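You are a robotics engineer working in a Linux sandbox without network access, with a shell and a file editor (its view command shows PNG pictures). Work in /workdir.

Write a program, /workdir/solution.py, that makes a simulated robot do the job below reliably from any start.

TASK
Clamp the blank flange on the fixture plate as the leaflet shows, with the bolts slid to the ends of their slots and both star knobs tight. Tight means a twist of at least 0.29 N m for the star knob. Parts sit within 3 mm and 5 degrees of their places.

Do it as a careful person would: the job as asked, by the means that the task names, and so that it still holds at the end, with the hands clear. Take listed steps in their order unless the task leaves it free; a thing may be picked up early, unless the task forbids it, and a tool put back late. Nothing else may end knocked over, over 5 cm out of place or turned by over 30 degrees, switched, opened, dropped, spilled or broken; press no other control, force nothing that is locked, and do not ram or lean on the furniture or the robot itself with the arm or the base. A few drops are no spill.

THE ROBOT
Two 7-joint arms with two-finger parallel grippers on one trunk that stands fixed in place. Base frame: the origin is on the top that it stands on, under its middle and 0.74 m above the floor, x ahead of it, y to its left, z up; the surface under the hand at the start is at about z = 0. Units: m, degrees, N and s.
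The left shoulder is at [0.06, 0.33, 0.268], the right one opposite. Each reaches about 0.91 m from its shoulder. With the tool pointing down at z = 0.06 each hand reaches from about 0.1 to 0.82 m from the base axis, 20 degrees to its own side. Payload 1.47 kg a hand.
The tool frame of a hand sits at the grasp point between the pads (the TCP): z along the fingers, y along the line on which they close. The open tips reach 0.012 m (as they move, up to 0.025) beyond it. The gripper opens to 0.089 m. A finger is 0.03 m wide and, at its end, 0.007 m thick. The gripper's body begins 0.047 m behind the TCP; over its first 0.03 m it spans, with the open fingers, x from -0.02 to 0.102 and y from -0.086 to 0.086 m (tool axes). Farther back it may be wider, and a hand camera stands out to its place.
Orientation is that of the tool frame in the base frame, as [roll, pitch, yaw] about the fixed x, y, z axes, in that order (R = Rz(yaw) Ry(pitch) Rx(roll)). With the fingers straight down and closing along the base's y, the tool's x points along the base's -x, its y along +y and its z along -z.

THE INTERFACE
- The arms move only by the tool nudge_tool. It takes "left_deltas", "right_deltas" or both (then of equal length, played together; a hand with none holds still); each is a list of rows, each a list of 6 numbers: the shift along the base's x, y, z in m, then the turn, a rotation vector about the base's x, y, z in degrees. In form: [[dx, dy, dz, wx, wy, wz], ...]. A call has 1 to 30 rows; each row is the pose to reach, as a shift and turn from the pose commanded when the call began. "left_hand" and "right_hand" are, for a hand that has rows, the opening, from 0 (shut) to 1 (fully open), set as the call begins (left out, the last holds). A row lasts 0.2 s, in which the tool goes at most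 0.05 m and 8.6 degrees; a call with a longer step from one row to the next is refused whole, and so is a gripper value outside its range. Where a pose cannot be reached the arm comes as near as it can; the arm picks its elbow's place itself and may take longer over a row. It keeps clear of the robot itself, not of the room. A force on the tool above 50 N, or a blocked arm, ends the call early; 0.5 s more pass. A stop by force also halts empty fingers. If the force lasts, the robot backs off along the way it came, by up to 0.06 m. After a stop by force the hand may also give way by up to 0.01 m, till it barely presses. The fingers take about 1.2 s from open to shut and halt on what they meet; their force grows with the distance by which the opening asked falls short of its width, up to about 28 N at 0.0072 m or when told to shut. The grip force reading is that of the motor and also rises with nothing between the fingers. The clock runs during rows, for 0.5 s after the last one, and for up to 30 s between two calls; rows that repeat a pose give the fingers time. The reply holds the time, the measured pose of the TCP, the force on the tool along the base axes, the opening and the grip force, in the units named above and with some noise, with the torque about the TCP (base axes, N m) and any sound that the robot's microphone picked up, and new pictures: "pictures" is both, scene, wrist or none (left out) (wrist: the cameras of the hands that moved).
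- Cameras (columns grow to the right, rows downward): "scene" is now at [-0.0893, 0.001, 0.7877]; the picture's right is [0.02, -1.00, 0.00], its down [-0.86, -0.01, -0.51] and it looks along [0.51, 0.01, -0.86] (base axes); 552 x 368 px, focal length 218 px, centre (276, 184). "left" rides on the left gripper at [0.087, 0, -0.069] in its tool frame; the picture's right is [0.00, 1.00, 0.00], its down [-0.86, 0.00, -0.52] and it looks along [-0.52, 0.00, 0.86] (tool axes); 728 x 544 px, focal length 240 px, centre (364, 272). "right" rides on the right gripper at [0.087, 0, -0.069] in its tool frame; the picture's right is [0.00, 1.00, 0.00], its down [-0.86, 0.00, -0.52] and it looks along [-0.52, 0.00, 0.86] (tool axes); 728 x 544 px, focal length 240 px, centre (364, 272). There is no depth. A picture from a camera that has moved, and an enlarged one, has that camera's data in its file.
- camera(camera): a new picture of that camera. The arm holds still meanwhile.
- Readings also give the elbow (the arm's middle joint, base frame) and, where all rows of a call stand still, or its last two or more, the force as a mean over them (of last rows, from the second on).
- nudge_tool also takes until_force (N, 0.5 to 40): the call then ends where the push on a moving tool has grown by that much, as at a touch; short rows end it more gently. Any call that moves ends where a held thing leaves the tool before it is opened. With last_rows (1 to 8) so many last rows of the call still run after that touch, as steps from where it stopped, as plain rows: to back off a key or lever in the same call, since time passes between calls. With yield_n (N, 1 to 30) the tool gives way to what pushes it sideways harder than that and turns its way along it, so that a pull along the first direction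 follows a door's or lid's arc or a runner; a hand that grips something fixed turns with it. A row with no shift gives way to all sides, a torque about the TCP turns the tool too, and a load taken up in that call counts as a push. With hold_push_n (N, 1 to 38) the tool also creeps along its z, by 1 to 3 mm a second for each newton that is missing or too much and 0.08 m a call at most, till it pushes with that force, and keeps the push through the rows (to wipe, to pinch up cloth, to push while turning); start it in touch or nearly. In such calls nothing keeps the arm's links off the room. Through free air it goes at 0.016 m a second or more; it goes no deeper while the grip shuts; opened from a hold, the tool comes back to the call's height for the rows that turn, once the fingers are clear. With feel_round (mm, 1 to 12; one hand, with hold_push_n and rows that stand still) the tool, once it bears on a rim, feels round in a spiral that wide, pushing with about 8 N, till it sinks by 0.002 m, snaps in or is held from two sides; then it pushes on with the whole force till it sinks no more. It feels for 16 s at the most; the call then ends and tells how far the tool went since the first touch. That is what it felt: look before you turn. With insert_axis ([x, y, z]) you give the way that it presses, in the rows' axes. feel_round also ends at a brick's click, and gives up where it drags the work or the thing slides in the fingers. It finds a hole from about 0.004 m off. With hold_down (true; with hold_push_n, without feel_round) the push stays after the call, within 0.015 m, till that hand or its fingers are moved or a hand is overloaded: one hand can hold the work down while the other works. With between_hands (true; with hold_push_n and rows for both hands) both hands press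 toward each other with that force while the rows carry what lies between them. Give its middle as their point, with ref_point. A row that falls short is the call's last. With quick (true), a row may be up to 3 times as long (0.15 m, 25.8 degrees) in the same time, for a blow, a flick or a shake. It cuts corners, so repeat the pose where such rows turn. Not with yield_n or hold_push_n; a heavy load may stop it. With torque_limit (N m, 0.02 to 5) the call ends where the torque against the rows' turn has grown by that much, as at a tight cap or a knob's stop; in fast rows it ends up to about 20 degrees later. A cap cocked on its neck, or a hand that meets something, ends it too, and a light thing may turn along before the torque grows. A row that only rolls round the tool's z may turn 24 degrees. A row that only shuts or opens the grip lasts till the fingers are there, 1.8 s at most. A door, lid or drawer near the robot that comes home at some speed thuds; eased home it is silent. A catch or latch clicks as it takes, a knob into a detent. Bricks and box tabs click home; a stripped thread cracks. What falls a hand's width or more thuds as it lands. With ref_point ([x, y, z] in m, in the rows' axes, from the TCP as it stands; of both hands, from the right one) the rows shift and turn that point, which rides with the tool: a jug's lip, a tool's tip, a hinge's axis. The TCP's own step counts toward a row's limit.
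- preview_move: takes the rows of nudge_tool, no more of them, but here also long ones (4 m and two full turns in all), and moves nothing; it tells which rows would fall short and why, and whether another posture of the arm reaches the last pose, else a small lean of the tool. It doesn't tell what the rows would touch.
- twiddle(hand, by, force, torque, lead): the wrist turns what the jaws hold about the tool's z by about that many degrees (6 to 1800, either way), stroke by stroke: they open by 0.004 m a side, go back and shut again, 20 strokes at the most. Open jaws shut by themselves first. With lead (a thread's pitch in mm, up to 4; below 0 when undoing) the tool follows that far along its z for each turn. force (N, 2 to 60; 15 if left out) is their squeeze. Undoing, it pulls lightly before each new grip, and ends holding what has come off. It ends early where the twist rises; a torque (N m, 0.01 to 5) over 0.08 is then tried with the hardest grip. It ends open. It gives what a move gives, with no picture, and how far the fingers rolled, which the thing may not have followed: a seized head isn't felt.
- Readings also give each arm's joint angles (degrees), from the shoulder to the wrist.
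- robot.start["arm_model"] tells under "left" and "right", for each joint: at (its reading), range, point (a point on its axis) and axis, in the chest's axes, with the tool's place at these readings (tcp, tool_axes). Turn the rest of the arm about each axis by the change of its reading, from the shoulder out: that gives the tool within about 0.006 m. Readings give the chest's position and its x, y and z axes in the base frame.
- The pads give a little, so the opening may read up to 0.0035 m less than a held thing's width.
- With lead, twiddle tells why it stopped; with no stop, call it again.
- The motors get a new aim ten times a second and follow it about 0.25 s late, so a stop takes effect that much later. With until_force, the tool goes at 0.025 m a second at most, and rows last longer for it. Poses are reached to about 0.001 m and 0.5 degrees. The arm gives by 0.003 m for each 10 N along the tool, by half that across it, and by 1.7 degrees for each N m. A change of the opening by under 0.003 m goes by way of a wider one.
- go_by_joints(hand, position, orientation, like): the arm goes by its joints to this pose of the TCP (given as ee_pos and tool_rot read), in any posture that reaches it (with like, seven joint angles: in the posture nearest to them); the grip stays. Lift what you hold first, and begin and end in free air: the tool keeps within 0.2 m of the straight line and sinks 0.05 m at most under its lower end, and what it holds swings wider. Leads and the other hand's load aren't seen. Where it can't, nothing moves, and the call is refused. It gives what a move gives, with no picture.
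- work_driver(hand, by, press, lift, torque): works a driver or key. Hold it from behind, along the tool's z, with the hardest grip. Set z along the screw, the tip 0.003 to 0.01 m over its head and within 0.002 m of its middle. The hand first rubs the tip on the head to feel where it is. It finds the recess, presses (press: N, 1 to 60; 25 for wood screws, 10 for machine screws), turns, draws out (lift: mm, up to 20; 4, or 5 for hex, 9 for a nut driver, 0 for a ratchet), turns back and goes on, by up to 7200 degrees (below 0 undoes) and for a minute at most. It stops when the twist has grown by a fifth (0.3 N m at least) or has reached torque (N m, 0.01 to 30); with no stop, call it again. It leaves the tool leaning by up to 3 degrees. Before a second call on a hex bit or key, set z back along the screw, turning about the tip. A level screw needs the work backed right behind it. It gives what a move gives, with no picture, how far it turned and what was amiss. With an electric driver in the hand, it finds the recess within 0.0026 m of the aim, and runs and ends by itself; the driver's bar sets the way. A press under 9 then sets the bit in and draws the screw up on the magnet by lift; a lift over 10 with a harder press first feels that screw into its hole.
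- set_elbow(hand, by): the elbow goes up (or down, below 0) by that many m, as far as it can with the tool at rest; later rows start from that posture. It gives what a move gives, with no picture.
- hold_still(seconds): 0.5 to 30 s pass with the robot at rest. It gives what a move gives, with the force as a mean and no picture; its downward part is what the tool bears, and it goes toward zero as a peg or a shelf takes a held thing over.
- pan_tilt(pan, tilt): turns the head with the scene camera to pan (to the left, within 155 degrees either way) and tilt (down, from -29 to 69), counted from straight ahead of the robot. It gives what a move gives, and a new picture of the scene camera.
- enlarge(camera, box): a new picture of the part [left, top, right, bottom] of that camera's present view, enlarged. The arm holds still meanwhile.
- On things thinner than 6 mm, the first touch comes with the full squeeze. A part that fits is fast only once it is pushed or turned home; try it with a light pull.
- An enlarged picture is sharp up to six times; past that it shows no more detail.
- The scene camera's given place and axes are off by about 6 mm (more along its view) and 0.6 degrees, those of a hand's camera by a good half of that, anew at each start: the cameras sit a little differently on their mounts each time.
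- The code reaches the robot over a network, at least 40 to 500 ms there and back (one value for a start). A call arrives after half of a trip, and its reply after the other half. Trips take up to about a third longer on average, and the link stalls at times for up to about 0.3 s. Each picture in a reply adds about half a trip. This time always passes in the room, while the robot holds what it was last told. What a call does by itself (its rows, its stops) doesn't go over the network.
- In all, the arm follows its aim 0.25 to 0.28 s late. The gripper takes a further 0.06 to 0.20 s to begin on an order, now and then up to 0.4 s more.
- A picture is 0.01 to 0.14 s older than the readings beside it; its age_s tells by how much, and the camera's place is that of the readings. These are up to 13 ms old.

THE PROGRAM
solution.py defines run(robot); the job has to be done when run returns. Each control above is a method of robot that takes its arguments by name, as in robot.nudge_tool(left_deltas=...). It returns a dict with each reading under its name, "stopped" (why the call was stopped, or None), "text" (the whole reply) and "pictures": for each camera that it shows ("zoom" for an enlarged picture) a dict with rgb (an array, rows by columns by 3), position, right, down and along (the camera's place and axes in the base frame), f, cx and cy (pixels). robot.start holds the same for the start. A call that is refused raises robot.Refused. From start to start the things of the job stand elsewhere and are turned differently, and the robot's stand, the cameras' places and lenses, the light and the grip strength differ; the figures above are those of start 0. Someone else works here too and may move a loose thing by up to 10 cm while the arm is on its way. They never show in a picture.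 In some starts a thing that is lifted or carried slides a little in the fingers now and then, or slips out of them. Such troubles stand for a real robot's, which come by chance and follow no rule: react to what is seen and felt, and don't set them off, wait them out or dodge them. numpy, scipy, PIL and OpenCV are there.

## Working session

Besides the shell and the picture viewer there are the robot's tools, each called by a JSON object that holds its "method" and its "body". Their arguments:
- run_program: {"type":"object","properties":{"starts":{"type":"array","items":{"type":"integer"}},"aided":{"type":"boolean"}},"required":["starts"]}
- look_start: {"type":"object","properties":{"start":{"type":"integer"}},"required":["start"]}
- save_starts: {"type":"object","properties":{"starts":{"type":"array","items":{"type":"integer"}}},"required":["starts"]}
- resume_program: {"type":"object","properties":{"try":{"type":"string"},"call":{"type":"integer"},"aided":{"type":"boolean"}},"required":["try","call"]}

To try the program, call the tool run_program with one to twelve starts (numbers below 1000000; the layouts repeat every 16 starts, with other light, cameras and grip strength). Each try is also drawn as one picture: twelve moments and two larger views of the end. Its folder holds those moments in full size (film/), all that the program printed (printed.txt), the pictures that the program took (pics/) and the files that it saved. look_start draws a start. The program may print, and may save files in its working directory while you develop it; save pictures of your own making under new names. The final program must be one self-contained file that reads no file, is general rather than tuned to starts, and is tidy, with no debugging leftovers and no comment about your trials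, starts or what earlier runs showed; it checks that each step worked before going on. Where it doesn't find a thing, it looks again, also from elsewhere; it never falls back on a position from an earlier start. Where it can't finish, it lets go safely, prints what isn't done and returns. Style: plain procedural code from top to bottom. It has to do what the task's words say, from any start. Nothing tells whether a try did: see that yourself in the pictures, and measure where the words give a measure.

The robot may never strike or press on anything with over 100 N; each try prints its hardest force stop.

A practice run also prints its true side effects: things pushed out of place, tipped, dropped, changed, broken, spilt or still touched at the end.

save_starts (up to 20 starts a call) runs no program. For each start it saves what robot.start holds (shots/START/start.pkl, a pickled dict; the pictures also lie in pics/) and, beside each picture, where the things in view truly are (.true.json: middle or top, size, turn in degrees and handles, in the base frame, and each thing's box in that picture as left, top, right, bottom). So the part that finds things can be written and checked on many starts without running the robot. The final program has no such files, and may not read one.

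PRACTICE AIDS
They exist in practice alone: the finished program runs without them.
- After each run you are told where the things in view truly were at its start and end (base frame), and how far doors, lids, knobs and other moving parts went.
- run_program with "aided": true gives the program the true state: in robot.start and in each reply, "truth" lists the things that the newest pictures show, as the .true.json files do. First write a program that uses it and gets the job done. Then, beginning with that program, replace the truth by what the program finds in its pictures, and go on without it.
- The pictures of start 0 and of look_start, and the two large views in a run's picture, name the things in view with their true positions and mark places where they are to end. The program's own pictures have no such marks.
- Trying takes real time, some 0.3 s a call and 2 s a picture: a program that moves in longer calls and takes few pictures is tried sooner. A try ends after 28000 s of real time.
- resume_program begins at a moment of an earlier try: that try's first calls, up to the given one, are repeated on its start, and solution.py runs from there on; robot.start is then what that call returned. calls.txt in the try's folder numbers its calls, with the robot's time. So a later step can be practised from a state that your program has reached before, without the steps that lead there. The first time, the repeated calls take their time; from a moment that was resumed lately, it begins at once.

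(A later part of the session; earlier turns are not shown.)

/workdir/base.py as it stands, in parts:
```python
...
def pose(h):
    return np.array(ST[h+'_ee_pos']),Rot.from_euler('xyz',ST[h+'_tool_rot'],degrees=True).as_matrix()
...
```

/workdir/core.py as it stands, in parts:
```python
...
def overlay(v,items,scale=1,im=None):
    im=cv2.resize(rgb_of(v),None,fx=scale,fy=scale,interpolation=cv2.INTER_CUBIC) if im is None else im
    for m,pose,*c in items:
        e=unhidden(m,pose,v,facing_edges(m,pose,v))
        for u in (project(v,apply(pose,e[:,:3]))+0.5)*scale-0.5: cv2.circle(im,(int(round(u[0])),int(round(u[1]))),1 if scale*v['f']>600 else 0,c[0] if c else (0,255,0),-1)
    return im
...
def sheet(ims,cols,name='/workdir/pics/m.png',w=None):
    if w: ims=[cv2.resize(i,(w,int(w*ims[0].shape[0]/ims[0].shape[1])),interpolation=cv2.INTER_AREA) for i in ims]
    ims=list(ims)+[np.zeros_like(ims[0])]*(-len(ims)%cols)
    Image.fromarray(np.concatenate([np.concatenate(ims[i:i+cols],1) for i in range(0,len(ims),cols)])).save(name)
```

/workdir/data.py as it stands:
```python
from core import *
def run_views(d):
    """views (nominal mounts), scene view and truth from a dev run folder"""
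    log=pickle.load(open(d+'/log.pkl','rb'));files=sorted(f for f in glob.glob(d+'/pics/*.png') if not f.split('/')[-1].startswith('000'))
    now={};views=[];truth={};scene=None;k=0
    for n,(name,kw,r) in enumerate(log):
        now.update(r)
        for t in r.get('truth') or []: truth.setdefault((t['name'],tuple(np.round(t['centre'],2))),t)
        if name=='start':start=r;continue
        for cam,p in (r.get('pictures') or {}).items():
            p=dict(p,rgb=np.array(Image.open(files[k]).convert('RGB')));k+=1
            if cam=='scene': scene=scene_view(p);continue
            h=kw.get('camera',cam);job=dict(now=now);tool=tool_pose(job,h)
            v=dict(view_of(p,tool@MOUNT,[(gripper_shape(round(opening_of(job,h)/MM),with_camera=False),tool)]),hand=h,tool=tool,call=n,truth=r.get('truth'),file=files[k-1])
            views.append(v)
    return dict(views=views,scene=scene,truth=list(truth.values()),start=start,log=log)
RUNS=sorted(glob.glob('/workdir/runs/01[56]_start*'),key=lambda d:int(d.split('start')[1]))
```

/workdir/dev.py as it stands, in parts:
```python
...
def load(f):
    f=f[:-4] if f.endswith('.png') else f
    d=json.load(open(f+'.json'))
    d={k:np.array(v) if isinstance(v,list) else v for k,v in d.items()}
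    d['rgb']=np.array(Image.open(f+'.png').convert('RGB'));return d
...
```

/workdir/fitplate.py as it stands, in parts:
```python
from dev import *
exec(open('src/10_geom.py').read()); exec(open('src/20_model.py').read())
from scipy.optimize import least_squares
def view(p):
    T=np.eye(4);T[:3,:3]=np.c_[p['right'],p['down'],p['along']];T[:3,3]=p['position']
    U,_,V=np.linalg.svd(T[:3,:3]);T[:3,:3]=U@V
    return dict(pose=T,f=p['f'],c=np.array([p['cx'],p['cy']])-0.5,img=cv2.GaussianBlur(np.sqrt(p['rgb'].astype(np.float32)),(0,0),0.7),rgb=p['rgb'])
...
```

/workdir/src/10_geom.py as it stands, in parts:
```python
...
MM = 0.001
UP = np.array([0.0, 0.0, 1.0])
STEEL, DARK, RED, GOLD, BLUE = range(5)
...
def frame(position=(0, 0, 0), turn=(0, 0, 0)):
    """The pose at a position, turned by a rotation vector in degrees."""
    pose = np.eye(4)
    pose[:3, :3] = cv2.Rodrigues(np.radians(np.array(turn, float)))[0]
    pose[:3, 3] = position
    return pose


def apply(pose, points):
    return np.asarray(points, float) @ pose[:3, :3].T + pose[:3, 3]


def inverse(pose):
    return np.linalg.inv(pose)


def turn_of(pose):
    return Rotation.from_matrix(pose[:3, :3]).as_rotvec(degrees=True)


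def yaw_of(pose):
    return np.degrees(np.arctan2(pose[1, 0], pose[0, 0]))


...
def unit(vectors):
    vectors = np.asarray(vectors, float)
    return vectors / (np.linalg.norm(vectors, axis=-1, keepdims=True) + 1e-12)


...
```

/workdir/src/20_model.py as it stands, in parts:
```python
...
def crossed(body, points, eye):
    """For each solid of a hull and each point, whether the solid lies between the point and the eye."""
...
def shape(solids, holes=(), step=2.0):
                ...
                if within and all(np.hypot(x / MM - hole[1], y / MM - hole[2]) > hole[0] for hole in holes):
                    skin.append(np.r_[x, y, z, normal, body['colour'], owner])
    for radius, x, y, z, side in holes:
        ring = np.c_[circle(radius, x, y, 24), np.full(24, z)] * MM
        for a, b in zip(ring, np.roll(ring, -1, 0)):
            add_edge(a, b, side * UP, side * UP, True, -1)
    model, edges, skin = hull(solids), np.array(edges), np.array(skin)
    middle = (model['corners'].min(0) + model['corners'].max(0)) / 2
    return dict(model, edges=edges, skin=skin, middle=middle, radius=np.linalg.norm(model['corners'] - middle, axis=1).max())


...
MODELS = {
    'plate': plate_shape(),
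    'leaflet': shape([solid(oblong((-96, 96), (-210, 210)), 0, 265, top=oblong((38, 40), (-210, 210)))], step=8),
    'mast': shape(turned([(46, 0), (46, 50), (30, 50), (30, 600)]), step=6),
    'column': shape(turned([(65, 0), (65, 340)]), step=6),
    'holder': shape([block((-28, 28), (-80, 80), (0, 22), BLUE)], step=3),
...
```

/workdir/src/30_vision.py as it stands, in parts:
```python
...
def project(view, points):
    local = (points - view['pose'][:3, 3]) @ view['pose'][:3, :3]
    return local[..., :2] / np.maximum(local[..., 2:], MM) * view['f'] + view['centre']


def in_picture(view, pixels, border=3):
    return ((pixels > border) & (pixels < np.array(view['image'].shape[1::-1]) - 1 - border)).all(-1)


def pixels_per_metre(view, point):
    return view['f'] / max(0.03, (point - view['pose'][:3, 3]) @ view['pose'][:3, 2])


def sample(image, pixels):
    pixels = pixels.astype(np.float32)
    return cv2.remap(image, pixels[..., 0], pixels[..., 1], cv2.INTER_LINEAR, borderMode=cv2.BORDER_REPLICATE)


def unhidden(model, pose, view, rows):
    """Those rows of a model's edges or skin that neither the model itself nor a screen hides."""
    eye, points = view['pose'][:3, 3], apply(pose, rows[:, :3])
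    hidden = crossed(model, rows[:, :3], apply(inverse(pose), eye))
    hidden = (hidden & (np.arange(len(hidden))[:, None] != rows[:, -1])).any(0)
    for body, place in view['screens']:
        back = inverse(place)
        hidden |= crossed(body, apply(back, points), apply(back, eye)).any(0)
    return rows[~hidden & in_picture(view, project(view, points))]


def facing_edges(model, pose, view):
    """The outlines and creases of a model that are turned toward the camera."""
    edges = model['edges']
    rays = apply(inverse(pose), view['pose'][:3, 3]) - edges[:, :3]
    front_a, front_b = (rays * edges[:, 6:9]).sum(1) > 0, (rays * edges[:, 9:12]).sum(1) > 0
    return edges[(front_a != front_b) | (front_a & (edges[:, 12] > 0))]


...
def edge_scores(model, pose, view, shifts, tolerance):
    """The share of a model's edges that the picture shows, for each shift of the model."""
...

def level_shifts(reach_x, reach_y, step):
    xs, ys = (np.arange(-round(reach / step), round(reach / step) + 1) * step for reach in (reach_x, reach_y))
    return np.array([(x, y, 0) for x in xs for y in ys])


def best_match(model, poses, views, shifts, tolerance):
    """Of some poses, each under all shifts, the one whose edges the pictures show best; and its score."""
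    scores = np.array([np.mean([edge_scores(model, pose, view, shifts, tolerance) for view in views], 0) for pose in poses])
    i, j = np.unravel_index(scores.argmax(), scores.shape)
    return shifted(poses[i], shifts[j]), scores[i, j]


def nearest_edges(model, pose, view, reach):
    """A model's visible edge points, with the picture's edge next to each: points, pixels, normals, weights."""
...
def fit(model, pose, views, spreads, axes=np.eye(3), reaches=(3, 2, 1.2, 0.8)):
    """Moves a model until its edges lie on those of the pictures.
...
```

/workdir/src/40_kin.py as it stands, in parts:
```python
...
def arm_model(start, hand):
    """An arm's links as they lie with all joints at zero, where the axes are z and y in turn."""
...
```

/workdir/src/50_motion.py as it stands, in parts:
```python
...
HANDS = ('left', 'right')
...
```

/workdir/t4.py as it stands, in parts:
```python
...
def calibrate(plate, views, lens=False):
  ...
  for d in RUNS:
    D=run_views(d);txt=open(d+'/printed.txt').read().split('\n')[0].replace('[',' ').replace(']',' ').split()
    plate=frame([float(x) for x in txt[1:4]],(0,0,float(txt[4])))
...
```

```bash
cd /workdir && cat > t5.py <<'E'
from t4 import *
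for d in RUNS:
    D=run_views(d);txt=open(d+'/printed.txt').read().split('\n')[0].replace('[',' ').replace(']',' ').split()
    plate=frame([float(x) for x in txt[1:4]],(0,0,float(txt[4])))
    V=[v for v in D['views'] if len(unhidden(MODELS['plate'],plate,v,facing_edges(MODELS['plate'],plate,v)))>300 and pixels_per_metre(v,plate[:3,3])<3000]
    t=time.time();P,M,x,r,sc=calibrate(plate,V,0)
    print(d[-3:],len(V),P[:2,3]*1000,round(yaw_of(P),2),x[:12].round(1),round(r,3),np.array(sc),round(time.time()-t,1))
    if d==RUNS[0]:
        ims=[]
        for v in V:
            v=dict(v,pose=v['tool']@M[v['hand']])
            Q=fit(MODELS['plate'],P,[v],[5,5,5,1,1,1],reaches=(2,1.5,1));pts,pix,n,w=nearest_edges(MODELS['plate'],Q,v,MM)
            print('   ',(Q-P)[:3,3]*1000,turn_of(Q@inverse(P)).round(2),np.median(abs(((project(v,apply(Q,pts))-pix)*n).sum(1))[w>0]))
            ims.append(overlay(v,[(MODELS['plate'],P)],2))
        sheet([ims[0][100:800],ims[2][100:800]],1)
E
python3 t5.py
```

```text
rt0 22 [340.4239  69.4057] -0.13 [-1.4 -2.1 -5.5  0.   0.5  0.1 -0.1 -1.8  3.4 -0.1 -0.   0.6] 0.516 [0.52 0.53 0.56 0.54 0.53 0.43 0.5  0.45 0.43 0.56 0.58 0.53 0.58 0.55 0.56 0.53 0.47 0.51 0.42 0.35 0.61 0.58] 13.7
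    [ 0.3329 -0.4913 -0.3408] [ 0.05 -0.18 -0.13] 0.49520636862103207
    [ 0.4281  0.2285 -0.0938] [0.33 0.03 0.1 ] 0.35316923260676664
    [-0.4641 -0.2371  0.5355] [ 0.02  0.87 -0.04] 0.46898091584377966
    [-0.0067  0.3254  0.0844] [ 0.22 -0.33 -0.02] 0.4026330783960325
    [-0.1114 -0.1022 -0.3415] [0.06 0.13 0.  ] 0.33862505853141417
    [-1.1543 -0.0567  0.9313] [0.39 0.58 0.14] 0.3768089935180637
    [-0.1676 -0.7799  0.5038] [-0.08  0.17 -0.23] 0.4313292615112422
    [-1.0242 -0.9747 -1.4932] [-0.39  0.37 -0.1 ] 0.46968827023991727
    [0.0449 1.7667 0.8419] [-0.09 -0.    0.13] 0.3687713444229159
    [-0.4128  0.3975  0.4993] [ 0.17  0.24 -0.25] 0.41244099289148306
    [ 0.0922 -0.06    0.0418] [-0.07 -0.11  0.  ] 0.37435621395672636
    [-0.4277  0.0174 -0.6348] [ 0.42 -0.05  0.1 ] 0.3284030482170239
    [-0.0432 -0.4281 -0.3759] [ 0.    0.51 -0.1 ] 0.4441058635709888
    [-0.0355 -0.4078 -1.1532] [-0.08 -0.34 -0.02] 0.34685125201892253
    [0.3176 0.0439 0.1443] [ 0.07 -0.6   0.06] 0.5182021185750905
    [ 0.0886 -0.4068 -0.8658] [0.48 0.17 0.01] 0.4111527800557972
    [-0.3961 -0.3054  0.6142] [-0.17  0.08 -0.1 ] 0.3667475581166654
    [ 0.3252  0.8132 -1.4746] [0.44 0.01 0.02] 0.4610909931357849
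    [-0.6789  2.2755 -1.4884] [0.16 0.21 0.13] 0.4944286614187195
    [ 1.2443  0.8965 -0.3688] [-0.   -0.63  0.41] 0.5984531939025965
    [-0.1928  0.8149 -0.7107] [0.07 0.1  0.19] 0.34571176767338446
    [ 1.7218  0.3032 -0.2938] [-0.04 -0.83 -0.2 ] 0.3554870337245965
t17 21 [290.2585  69.8072] -0.11 [ 3.4  2.1  8.7  0.2 -0.2  0.5  3.1  2.7 -0.9  0.3 -0.2  0.1] 0.455 [0.54 0.55 0.58 0.61 0.46 0.48 0.44 0.44 0.57 0.54 0.54 0.52 0.54 0.54 0.49 0.5  0.49 0.36 0.38 0.36 0.66] 12.0
t34 19 [340.4521 170.0324] -0.09 [ 1.9  3.5  1.1  0.  -0.   0.2  0.1  1.5  1.8 -0.1  0.   0.1] 0.499 [0.5  0.52 0.55 0.51 0.41 0.48 0.45 0.35 0.58 0.51 0.49 0.54 0.53 0.55 0.5  0.46 0.49 0.42 0.38] 11.3
t51 22 [340.6506 -30.2048] 0.03 [-1.7  0.   1.4  0.1  0.4  0.1 -0.1 -0.6 -0.5 -0.  -0.2 -0.3] 0.49 [0.56 0.52 0.58 0.55 0.5  0.44 0.51 0.48 0.4  0.68 0.64 0.53 0.58 0.57 0.52 0.51 0.47 0.49 0.44 0.43 0.55 0.55] 13.3
t68 19 [340.4268 169.6249] -0.09 [-4.   0.6  5.1  0.1 -0.5 -0.1 -1.2 -4.4 -0.2 -0.1  0.1  0.2] 0.45 [0.52 0.57 0.54 0.52 0.44 0.48 0.49 0.42 0.57 0.52 0.53 0.55 0.54 0.51 0.52 0.45 0.55 0.46 0.46] 11.4
t85 22 [340.4184  69.8732] -0.05 [ 0.9  1.3 -5.7 -0.  -0.4 -0.1 -0.4  2.8  5.2 -0.   0.3  0. ] 0.467 [0.55 0.6  0.57 0.59 0.5  0.44 0.51 0.46 0.38 0.51 0.54 0.59 0.56 0.56 0.53 0.5  0.47 0.52 0.41 0.4  0.27 0.65] 13.4
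102 22 [340.5259  70.1304] -0.05 [-2.8  1.2 -5.6  0.  -0.1  0.2  0.8  5.5 -1.4  0.2 -0.3 -0.1] 0.495 [0.53 0.6  0.53 0.6  0.54 0.43 0.48 0.45 0.41 0.54 0.53 0.58 0.56 0.55 0.57 0.53 0.46 0.45 0.39 0.42 0.61 0.67] 13.1
119 19 [ 340.5765 -230.5998] -0.14 [-1.6  3.   4.1 -0.1 -0.2 -0.   2.6 -0.2 -7.2  0.1 -0.1 -0.1] 0.49 [0.52 0.51 0.47 0.49 0.52 0.47 0.52 0.48 0.49 0.5  0.49 0.47 0.51 0.38 0.44 0.42 0.42 0.55 0.54] 10.8
136 20 [340.5629 119.3802] -0.12 [ 4.1 -1.9 -1.9  0.4 -0.2 -0.   0.4  4.8 -8.6 -0.2  0.5  0.1] 0.443 [0.51 0.54 0.52 0.55 0.44 0.51 0.46 0.43 0.6  0.35 0.51 0.53 0.53 0.48 0.49 0.43 0.5  0.39 0.38 0.57] 9.8
153 22 [340.514   69.6282] -0.07 [-4.1  0.1 -4.9 -0.1  0.3 -0.1  0.2  2.3  3.   0.4 -0.1  0.4] 0.467 [0.56 0.57 0.59 0.52 0.56 0.43 0.5  0.46 0.44 0.56 0.58 0.54 0.53 0.56 0.51 0.51 0.51 0.49 0.4  0.38 0.64 0.62] 10.2
170 19 [ 340.6453 -230.4794] 0.02 [ 0.1 -0.4 -4.7  0.2 -0.2  0.   0.1 -1.5 -0.9  0.4 -0.2  0. ] 0.457 [0.52 0.51 0.47 0.48 0.48 0.5  0.5  0.47 0.3  0.48 0.42 0.51 0.48 0.4  0.43 0.36 0.4  0.53 0.46] 8.5
187 22 [340.3076 -30.5046] -0.04 [ 3.2 -0.2 -0.6  0.3 -0.5  0.1 -0.9  5.2 -3.3  0.  -0.2  0. ] 0.48 [0.55 0.51 0.53 0.54 0.53 0.42 0.52 0.43 0.35 0.68 0.61 0.56 0.53 0.55 0.56 0.52 0.49 0.48 0.4  0.4  0.56 0.55] 12.4
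204 22 [340.6408 -30.    ] 0.01 [-1.9  2.7 -0.3  0.2 -0.4  0.3  2.7  5.6  2.8  0.3  0.1  0.2] 0.501 [0.56 0.52 0.6  0.55 0.51 0.49 0.47 0.41 0.41 0.68 0.6  0.57 0.59 0.56 0.59 0.52 0.5  0.48 0.43 0.41 0.66 0.58] 11.6
221 22 [340.4388  69.5769] -0.02 [1.5 3.5 1.  0.3 0.2 0.1 0.2 0.3 2.  0.1 0.  0. ] 0.462 [0.5  0.59 0.56 0.6  0.51 0.44 0.54 0.45 0.42 0.56 0.48 0.59 0.56 0.6  0.54 0.51 0.3  0.41 0.4  0.42 0.61 0.52] 12.2
238 22 [340.2381  69.4167] -0.1 [ 1.3 -0.4 -2.4 -0.1  0.2  0.2 -0.1  0.8 -2.3  0.2 -0.2 -0.1] 0.499 [0.57 0.57 0.55 0.56 0.53 0.42 0.51 0.45 0.44 0.6  0.56 0.53 0.54 0.53 0.53 0.49 0.44 0.47 0.42 0.43 0.54 0.67] 9.6
255 22 [340.5399 -30.0931] 0.07 [-3.4 -0.2  3.6  0.3  0.2 -0.1 -2.5  2.   0.1  0.3 -0.1 -0.6] 0.467 [0.56 0.56 0.53 0.54 0.51 0.45 0.44 0.46 0.42 0.69 0.64 0.59 0.54 0.62 0.55 0.54 0.47 0.44 0.38 0.41 0.47 0.58] 11.1
```

View /workdir/pics/m.png

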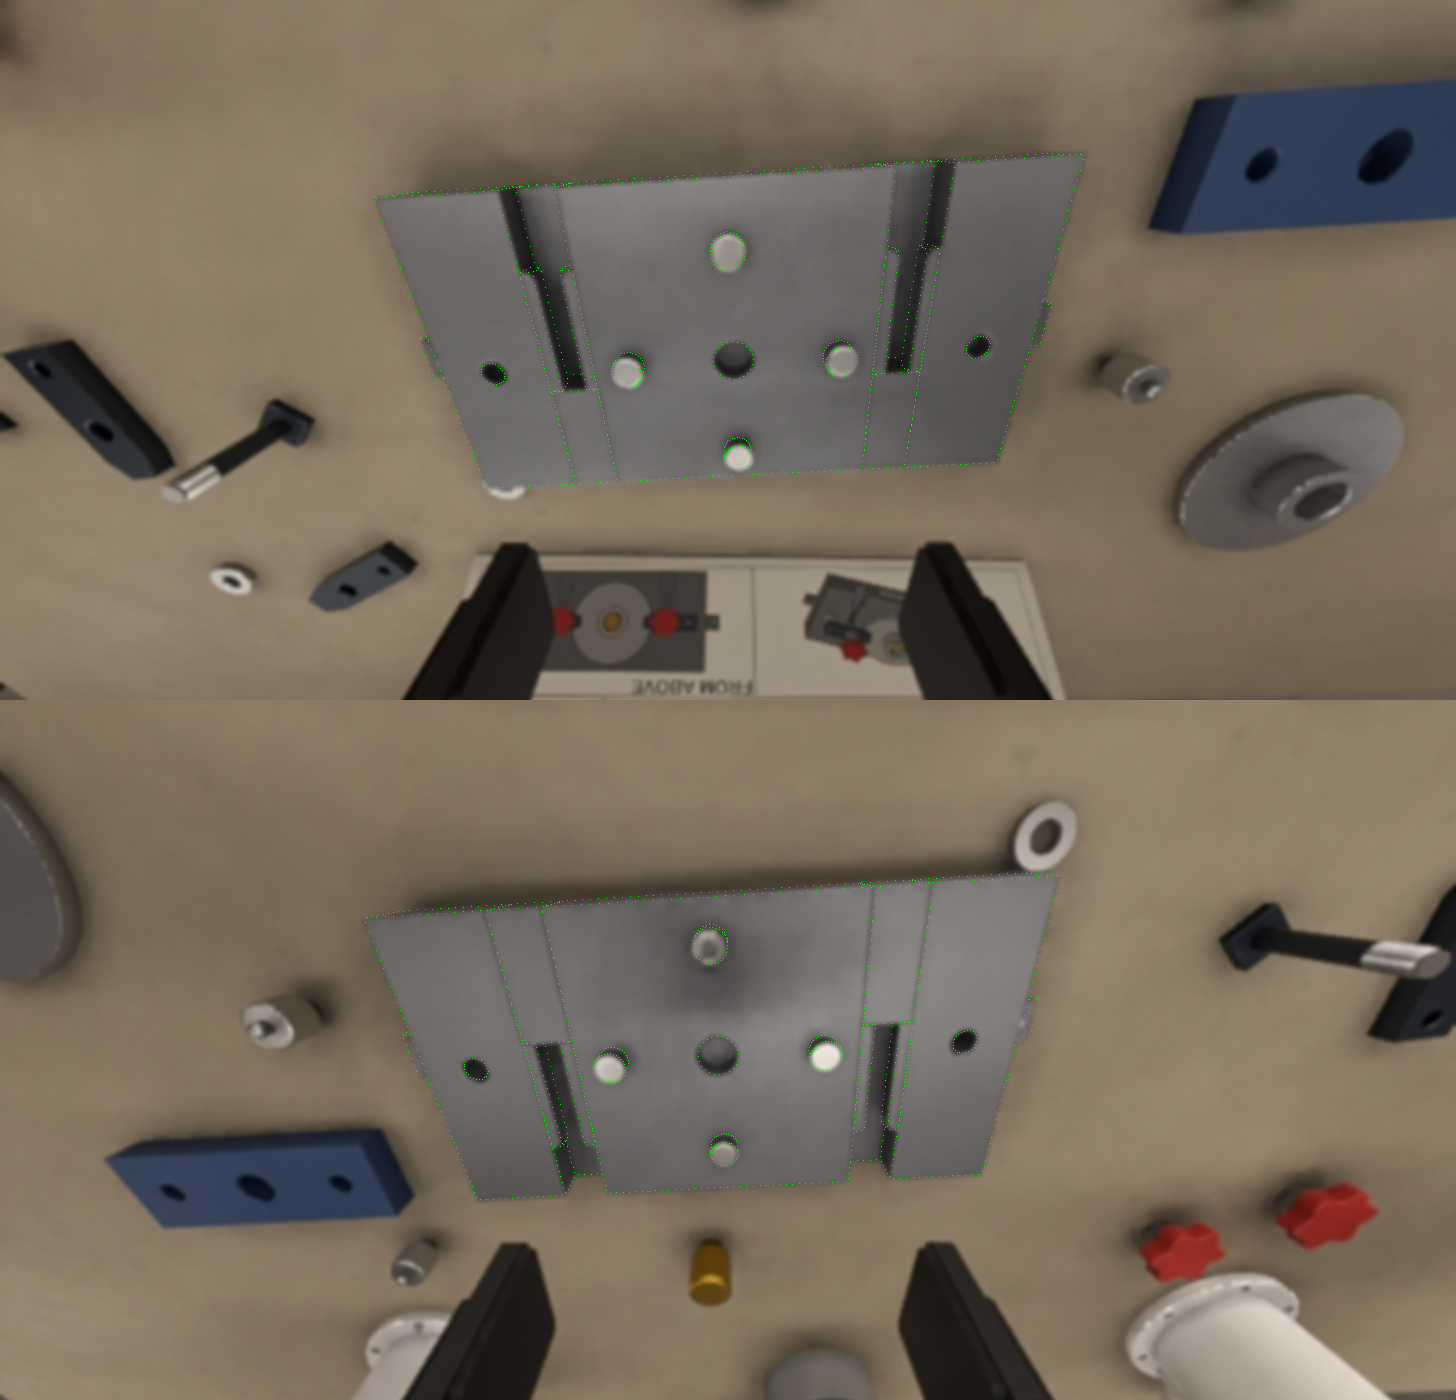

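```bash
cd /workdir && cat >> data.py <<'E'
NAMES={'centring plug':'plug','blank flange':'flange','heel post':'post','slot bolt':'bolt','clamp strap':'strap','thick washer':'washer','star knob':'knob','pin holder':'holder'}
def true_things(truth):
    out=[]
    for t in truth:
        if t['name'] in NAMES:
            n=NAMES[t['name']];out.append(dict(name=n,pose=frame((*t['centre'][:2],0),(0,0,t['yaw']+{'strap':180,'holder':90}.get(n,0)))))
    return out
def printed_poses(d):
    out=[]
    for l in open(d+'/printed.txt').read().split('\n')[:2]:
        txt=l.replace('[',' ').replace(']',' ').split();out.append(frame([float(x) for x in txt[1:4]],(0,0,float(txt[4]))))
    return out
E
cat > t6.py <<'E'
from t4 import *
out={}
for d in RUNS:
    D=run_views(d);plate,leaf=printed_poses(d)
    V=[v for v in D['views'] if len(unhidden(MODELS['plate'],plate,v,facing_edges(MODELS['plate'],plate,v)))>300]
    P,M,x,r,sc=calibrate(plate,V,0);out[d]=(P,M,leaf)
pickle.dump(out,open('cal16.pkl','wb'))
E
python3 t6.py
cat >> data.py <<'E'
def calibrated(d):
    D=run_views(d);P,M,leaf=pickle.load(open('/workdir/cal16.pkl','rb'))[d]
    for v in D['views']: v['pose']=v['tool']@M[v['hand']]
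    arms={h:arm_model(D['start'],h) for h in HANDS}
    D['fixed']=[dict(name='mast',pose=frame())]+[dict(name='column',pose=frame(a['shoulder']*[1,1,0])) for a in arms.values()]+[dict(name='plate',pose=P),dict(name='leaflet',pose=leaf)]
    D['true']=true_things(D['truth']);D['plate']=P;D['arms']=arms;D['mounts']=M
    return D
E
cat > t7.py <<'E'
from data import *
S={}
for d in RUNS:
    D=calibrated(d)
    for v in D['views']:
        v['screens']+=[(MODELS[t['name']],t['pose']) for t in D['fixed']]
        g=level_shifts(0.25,0.55,0.02)+[0.33,D['plate'][1,3]-0.05,0.0005]
        rows=unhidden(MODELS['washer'],frame((5,5,5)),v,np.c_[g-5,np.zeros(len(g))]);px=project(v,rows[:,:3]+5)
        L=2*np.log(v['image']+0.5);c=sample(L,px[None])[0];tab=np.median(c,0)
        def feat(c): c=c-tab;return np.c_[c[:,0]-c[:,1],c[:,2]-c[:,1],c.mean(1)]
        S.setdefault('table',[]).append(feat(c))
        for t in D['true']:
            m=MODELS[t['name']];sk=m['skin'];eye=apply(inverse(t['pose']),v['pose'][:3,3])
            sk=sk[(unit(eye-sk[:,:3])*sk[:,3:6]).sum(1)>0.5]
            if len(sk):sk=unhidden(m,t['pose'],v,sk)
            if len(sk) and pixels_per_metre(v,t['pose'][:3,3])>500: S.setdefault(t['name'],[]).append(feat(sample(L,project(v,apply(t['pose'],sk[:,:3]))[None])[0])[sk[:,6]==sk[:,6].max()])
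ims=[]
for k,f in S.items():
    f=np.concatenate(f);print(k,len(f),np.percentile(f,[5,25,50,75,95],axis=0).T.round(2).tolist())
    row=[]
    for a,b,rb in ((0,1,(-1.5,1.5)),(2,1,(-1.5,1.5))):
        H=np.histogram2d(-f[:,b],f[:,a],bins=120,range=[rb,(-2.5,2.5) if a else (-1.5,1.5)])[0];H=(np.log1p(H)/np.log1p(H.max())*255).astype(np.uint8);H=cv2.applyColorMap(cv2.resize(H,None,fx=2,fy=2,interpolation=0),cv2.COLORMAP_JET)[...,::-1].copy()
        H[120,:]=255;H[:,120]=255;cv2.putText(H,k,(2,15),0,0.5,(255,255,255));row.append(H)
    ims.append(np.concatenate(row,1))
sheet(ims,3)
E
python3 t7.py
```

```text
table 202137 [[-0.09, -0.01, -0.0, 0.0, 0.01], [-0.02, -0.01, 0.0, 0.01, 0.16], [-0.57, -0.09, -0.0, 0.06, 0.14]]
plug 13445 [[0.1, 0.17, 0.2, 0.25, 0.27], [-1.47, -1.2, -0.96, -0.78, -0.34], [-1.28, -0.95, -0.78, -0.45, -0.06]]
flange 55876 [[-0.09, -0.08, -0.08, -0.07, -0.03], [0.04, 0.13, 0.14, 0.15, 0.17], [-0.66, -0.32, -0.16, 0.06, 0.4]]
post 20558 [[-0.08, -0.07, -0.05, -0.01, 0.01], [-0.02, 0.02, 0.1, 0.13, 0.15], [-0.74, -0.4, -0.23, 0.04, 0.39]]
bolt 23716 [[-0.2, -0.16, -0.11, -0.06, -0.0], [0.01, 0.11, 0.18, 0.26, 0.31], [-1.84, -1.47, -1.26, -0.95, -0.53]]
strap 50683 [[-0.19, -0.18, -0.15, -0.1, -0.0], [0.01, 0.16, 0.25, 0.29, 0.31], [-1.7, -1.22, -0.94, -0.68, -0.4]]
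washer 12477 [[-0.08, -0.07, -0.06, -0.03, 0.01], [-0.02, 0.08, 0.12, 0.13, 0.15], [-0.63, -0.3, -0.01, 0.22, 0.46]]
holder 44644 [[-0.41, -0.36, -0.32, -0.28, -0.21], [0.39, 0.46, 0.5, 0.52, 0.56], [-1.3, -0.61, -0.5, -0.44, -0.36]]
knob 33282 [[0.43, 0.79, 0.94, 1.06, 1.16], [-0.05, 0.01, 0.07, 0.09, 0.11], [-1.12, -0.64, -0.47, -0.36, -0.16]]
```

View /workdir/pics/m.png

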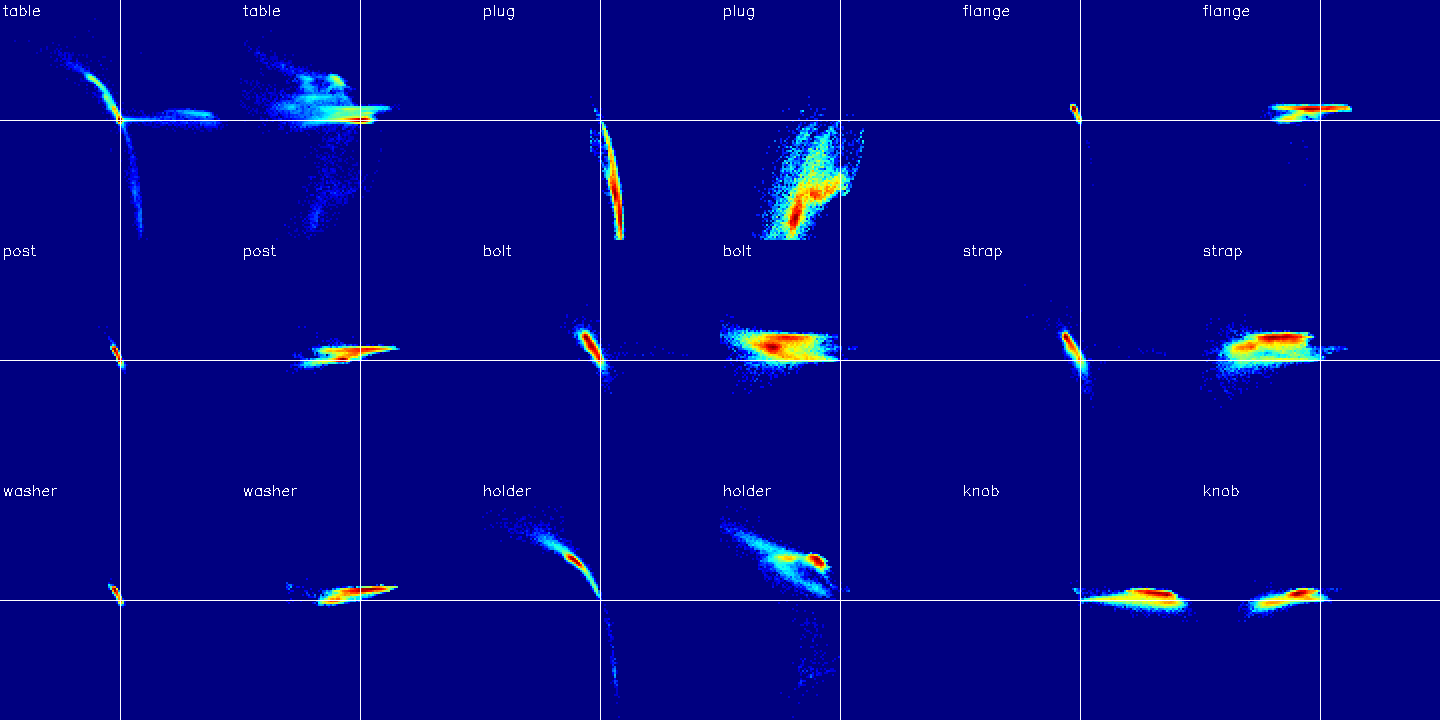

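```bash
cd /workdir && python3 - <<'E'
s=open('src/30_vision.py').read()
a=s.index('def unhidden');b=s.index('def facing_edges')
s=s[:a]+'''def in_sight(view, points):
    """Which points are in the picture with no screen before them."""
    seen = in_picture(view, project(view, points))
    for body, place in view['screens']:
        back = inverse(place)
        seen[seen] = ~crossed(body, apply(back, points[seen]), apply(back, view['pose'][:3, 3])).any(0)
    return seen


def unhidden(model, pose, view, rows):
    """Those rows of a model's edges or skin that neither the model itself nor a screen hides."""
    hidden = crossed(model, rows[:, :3], apply(inverse(pose), view['pose'][:3, 3]))
    rows = rows[~(hidden & (np.arange(len(hidden))[:, None] != rows[:, -1])).any(0)]
    return rows[in_sight(view, apply(pose, rows[:, :3]))]


'''+s[b:]
a=s.index('def level_shifts')
s=s[:a]+'''def colours(view):
    """For each colour, how well each pixel has it; measured against the table's colour, which cancels the cast."""
    if 'colours' not in view['fields']:
        def ramp(values, none, full):
            return np.clip((values - none) / (full - none), 0, 1)

        red, green, blue = np.moveaxis(2 * np.log((view['image'] + 0.5) / (view['table'] + 0.5)), 2, 0)
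        cold, grey = blue - red, ramp(blue - green, 0.42, 0.34) * ramp(blue - red, -0.1, -0.04)
        view['fields']['colours'] = {
            STEEL: ramp(cold, 0.05, 0.13) * ramp(cold, 0.36, 0.28) * ramp(green, -1.1, -0.7),
            DARK: ramp(0.4 * green - cold, -0.35, -0.5) * grey,
            RED: ramp(red - green, 0.25, 0.45) * ramp(blue - green, -0.4, -0.2),
            GOLD: ramp(blue - green, -0.15, -0.35),
            BLUE: ramp(blue - green, 0.34, 0.42)}
    return view['fields']['colours']


def facing_skin(model, pose, view):
    """The visible points of a model's faces, and how squarely the camera sees each."""
    eye, skin = apply(inverse(pose), view['pose'][:3, 3]), model['skin'][::1 + len(model['skin']) // 400]
    skin = skin[(unit(eye - skin[:, :3]) * skin[:, 3:6]).sum(1) > 0.2]
    seen = unhidden(model, pose, view, skin)
    return seen, (unit(eye - seen[:, :3]) * seen[:, 3:6]).sum(1)


def colour_scores(model, pose, view, shifts):
    """The share of a model's main colour that the picture shows, for each shift of the model."""
    skin, weights = facing_skin(model, pose, view)
    weights = weights * (skin[:, 6] == model['colour']) * (0.3 + (skin[:, 3:6] @ pose[2, :3]).clip(0))
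    if not weights.any():
        return np.zeros(len(shifts))
    return sample(colours(view)[model['colour']], project(view, apply(pose, skin[:, :3]) + shifts[:, None])) @ weights / weights.sum()


def match_scores(model, pose, view, shifts, tolerance):
    """How well edges and, where the table's colour is known, colours agree with a model."""
    scores = edge_scores(model, pose, view, shifts, tolerance)
    return scores * (0.25 + 0.75 * colour_scores(model, pose, view, shifts)) if 'table' in view else scores


def match(model, pose, views, tolerance):
    return np.mean([match_scores(model, pose, view, np.zeros((1, 3)), tolerance)[0] for view in views])


'''+s[a:]
s=s.replace("np.mean([edge_scores(model, pose, view, shifts, tolerance) for view in views], 0)","np.mean([match_scores(model, pose, view, shifts, tolerance) for view in views], 0)")
open('src/30_vision.py','w').write(s)
s=open('src/20_model.py').read()
s=s.replace("return dict(model, edges=edges, skin=skin, middle=middle, radius=np.linalg.norm(model['corners'] - middle, axis=1).max())",
"return dict(model, edges=edges, skin=skin, middle=middle, colour=int(skin[:, 6].max()),\n                radius=np.linalg.norm(model['corners'] - middle, axis=1).max())")
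open('src/20_model.py','w').write(s)
E
cat > t8.py <<'E'
from data import *
def table_colour(views, plate):
    ground = apply(plate, level_shifts(0.2, 0.45, 0.02) + UP * MM)
    seen=[sample(v['image'], project(v, ground[in_sight(v, ground)])[None])[0] for v in views]
    return np.median(np.concatenate(seen), 0)
def prepare(d):
    D=calibrated(d)
    for v in D['views']: v['screens']+=[(MODELS[t['name']],t['pose']) for t in D['fixed']]
    for h in HANDS:
        V=[v for v in D['views'] if v['hand']==h];tab=table_colour(V,D['plate'])
        for v in V: v['table']=tab
    return D
PAL=np.array([(255,255,255),(0,255,0),(255,0,0),(255,200,0),(0,0,255)])
def occupancy(views, middle, reach):
    grid=level_shifts(*reach,0.004)+middle;shape=(2*round(reach[0]/0.004)+1,-1)
    votes,total=np.zeros((5,3,len(grid))),np.zeros(len(grid))
    count=0*total
    for v in views:
        seen=in_sight(v,grid+UP*0.012)
        if not seen.any():continue
        w=np.linalg.norm(grid[seen]-v['pose'][:3,3],axis=1)**-2.0
        px=project(v,grid[seen][:,None]+np.outer((0.008,0.015,0.03),UP))
        for c,m in colours(v).items(): votes[c][:,seen]+=np.concatenate([sample(m,p) for p in np.array_split(px,4) if len(p)]).T*w
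        total[seen]+=w;count+=seen
    return (votes.max(1)/(total+1e-9)*(count>=2)).reshape(5,*shape),count.reshape(shape)
if __name__=='__main__':
  ims=[]
  for d in RUNS[:8]:
    D=prepare(d);t=time.time()
    O,c=occupancy(D['views'],np.array([0.34,D['plate'][1,3]-0.05,0]),(0.36,0.7));print(time.time()-t)
    im=np.clip(np.einsum('cxy,ck->xyk',O,PAL)+(c<2)[...,None]*np.array([80,0,80]),0,255).astype(np.uint8)[::-1,::-1]
    ims.append(cv2.resize(im,None,fx=2.5,fy=2.5,interpolation=0))
  sheet(ims,2)
E
python3 t8.py
```

```text
15.63405466079712
11.067806243896484
13.90037488937378
16.945810317993164
17.413158655166626
13.835591316223145
14.538121700286865
14.388891220092773
```

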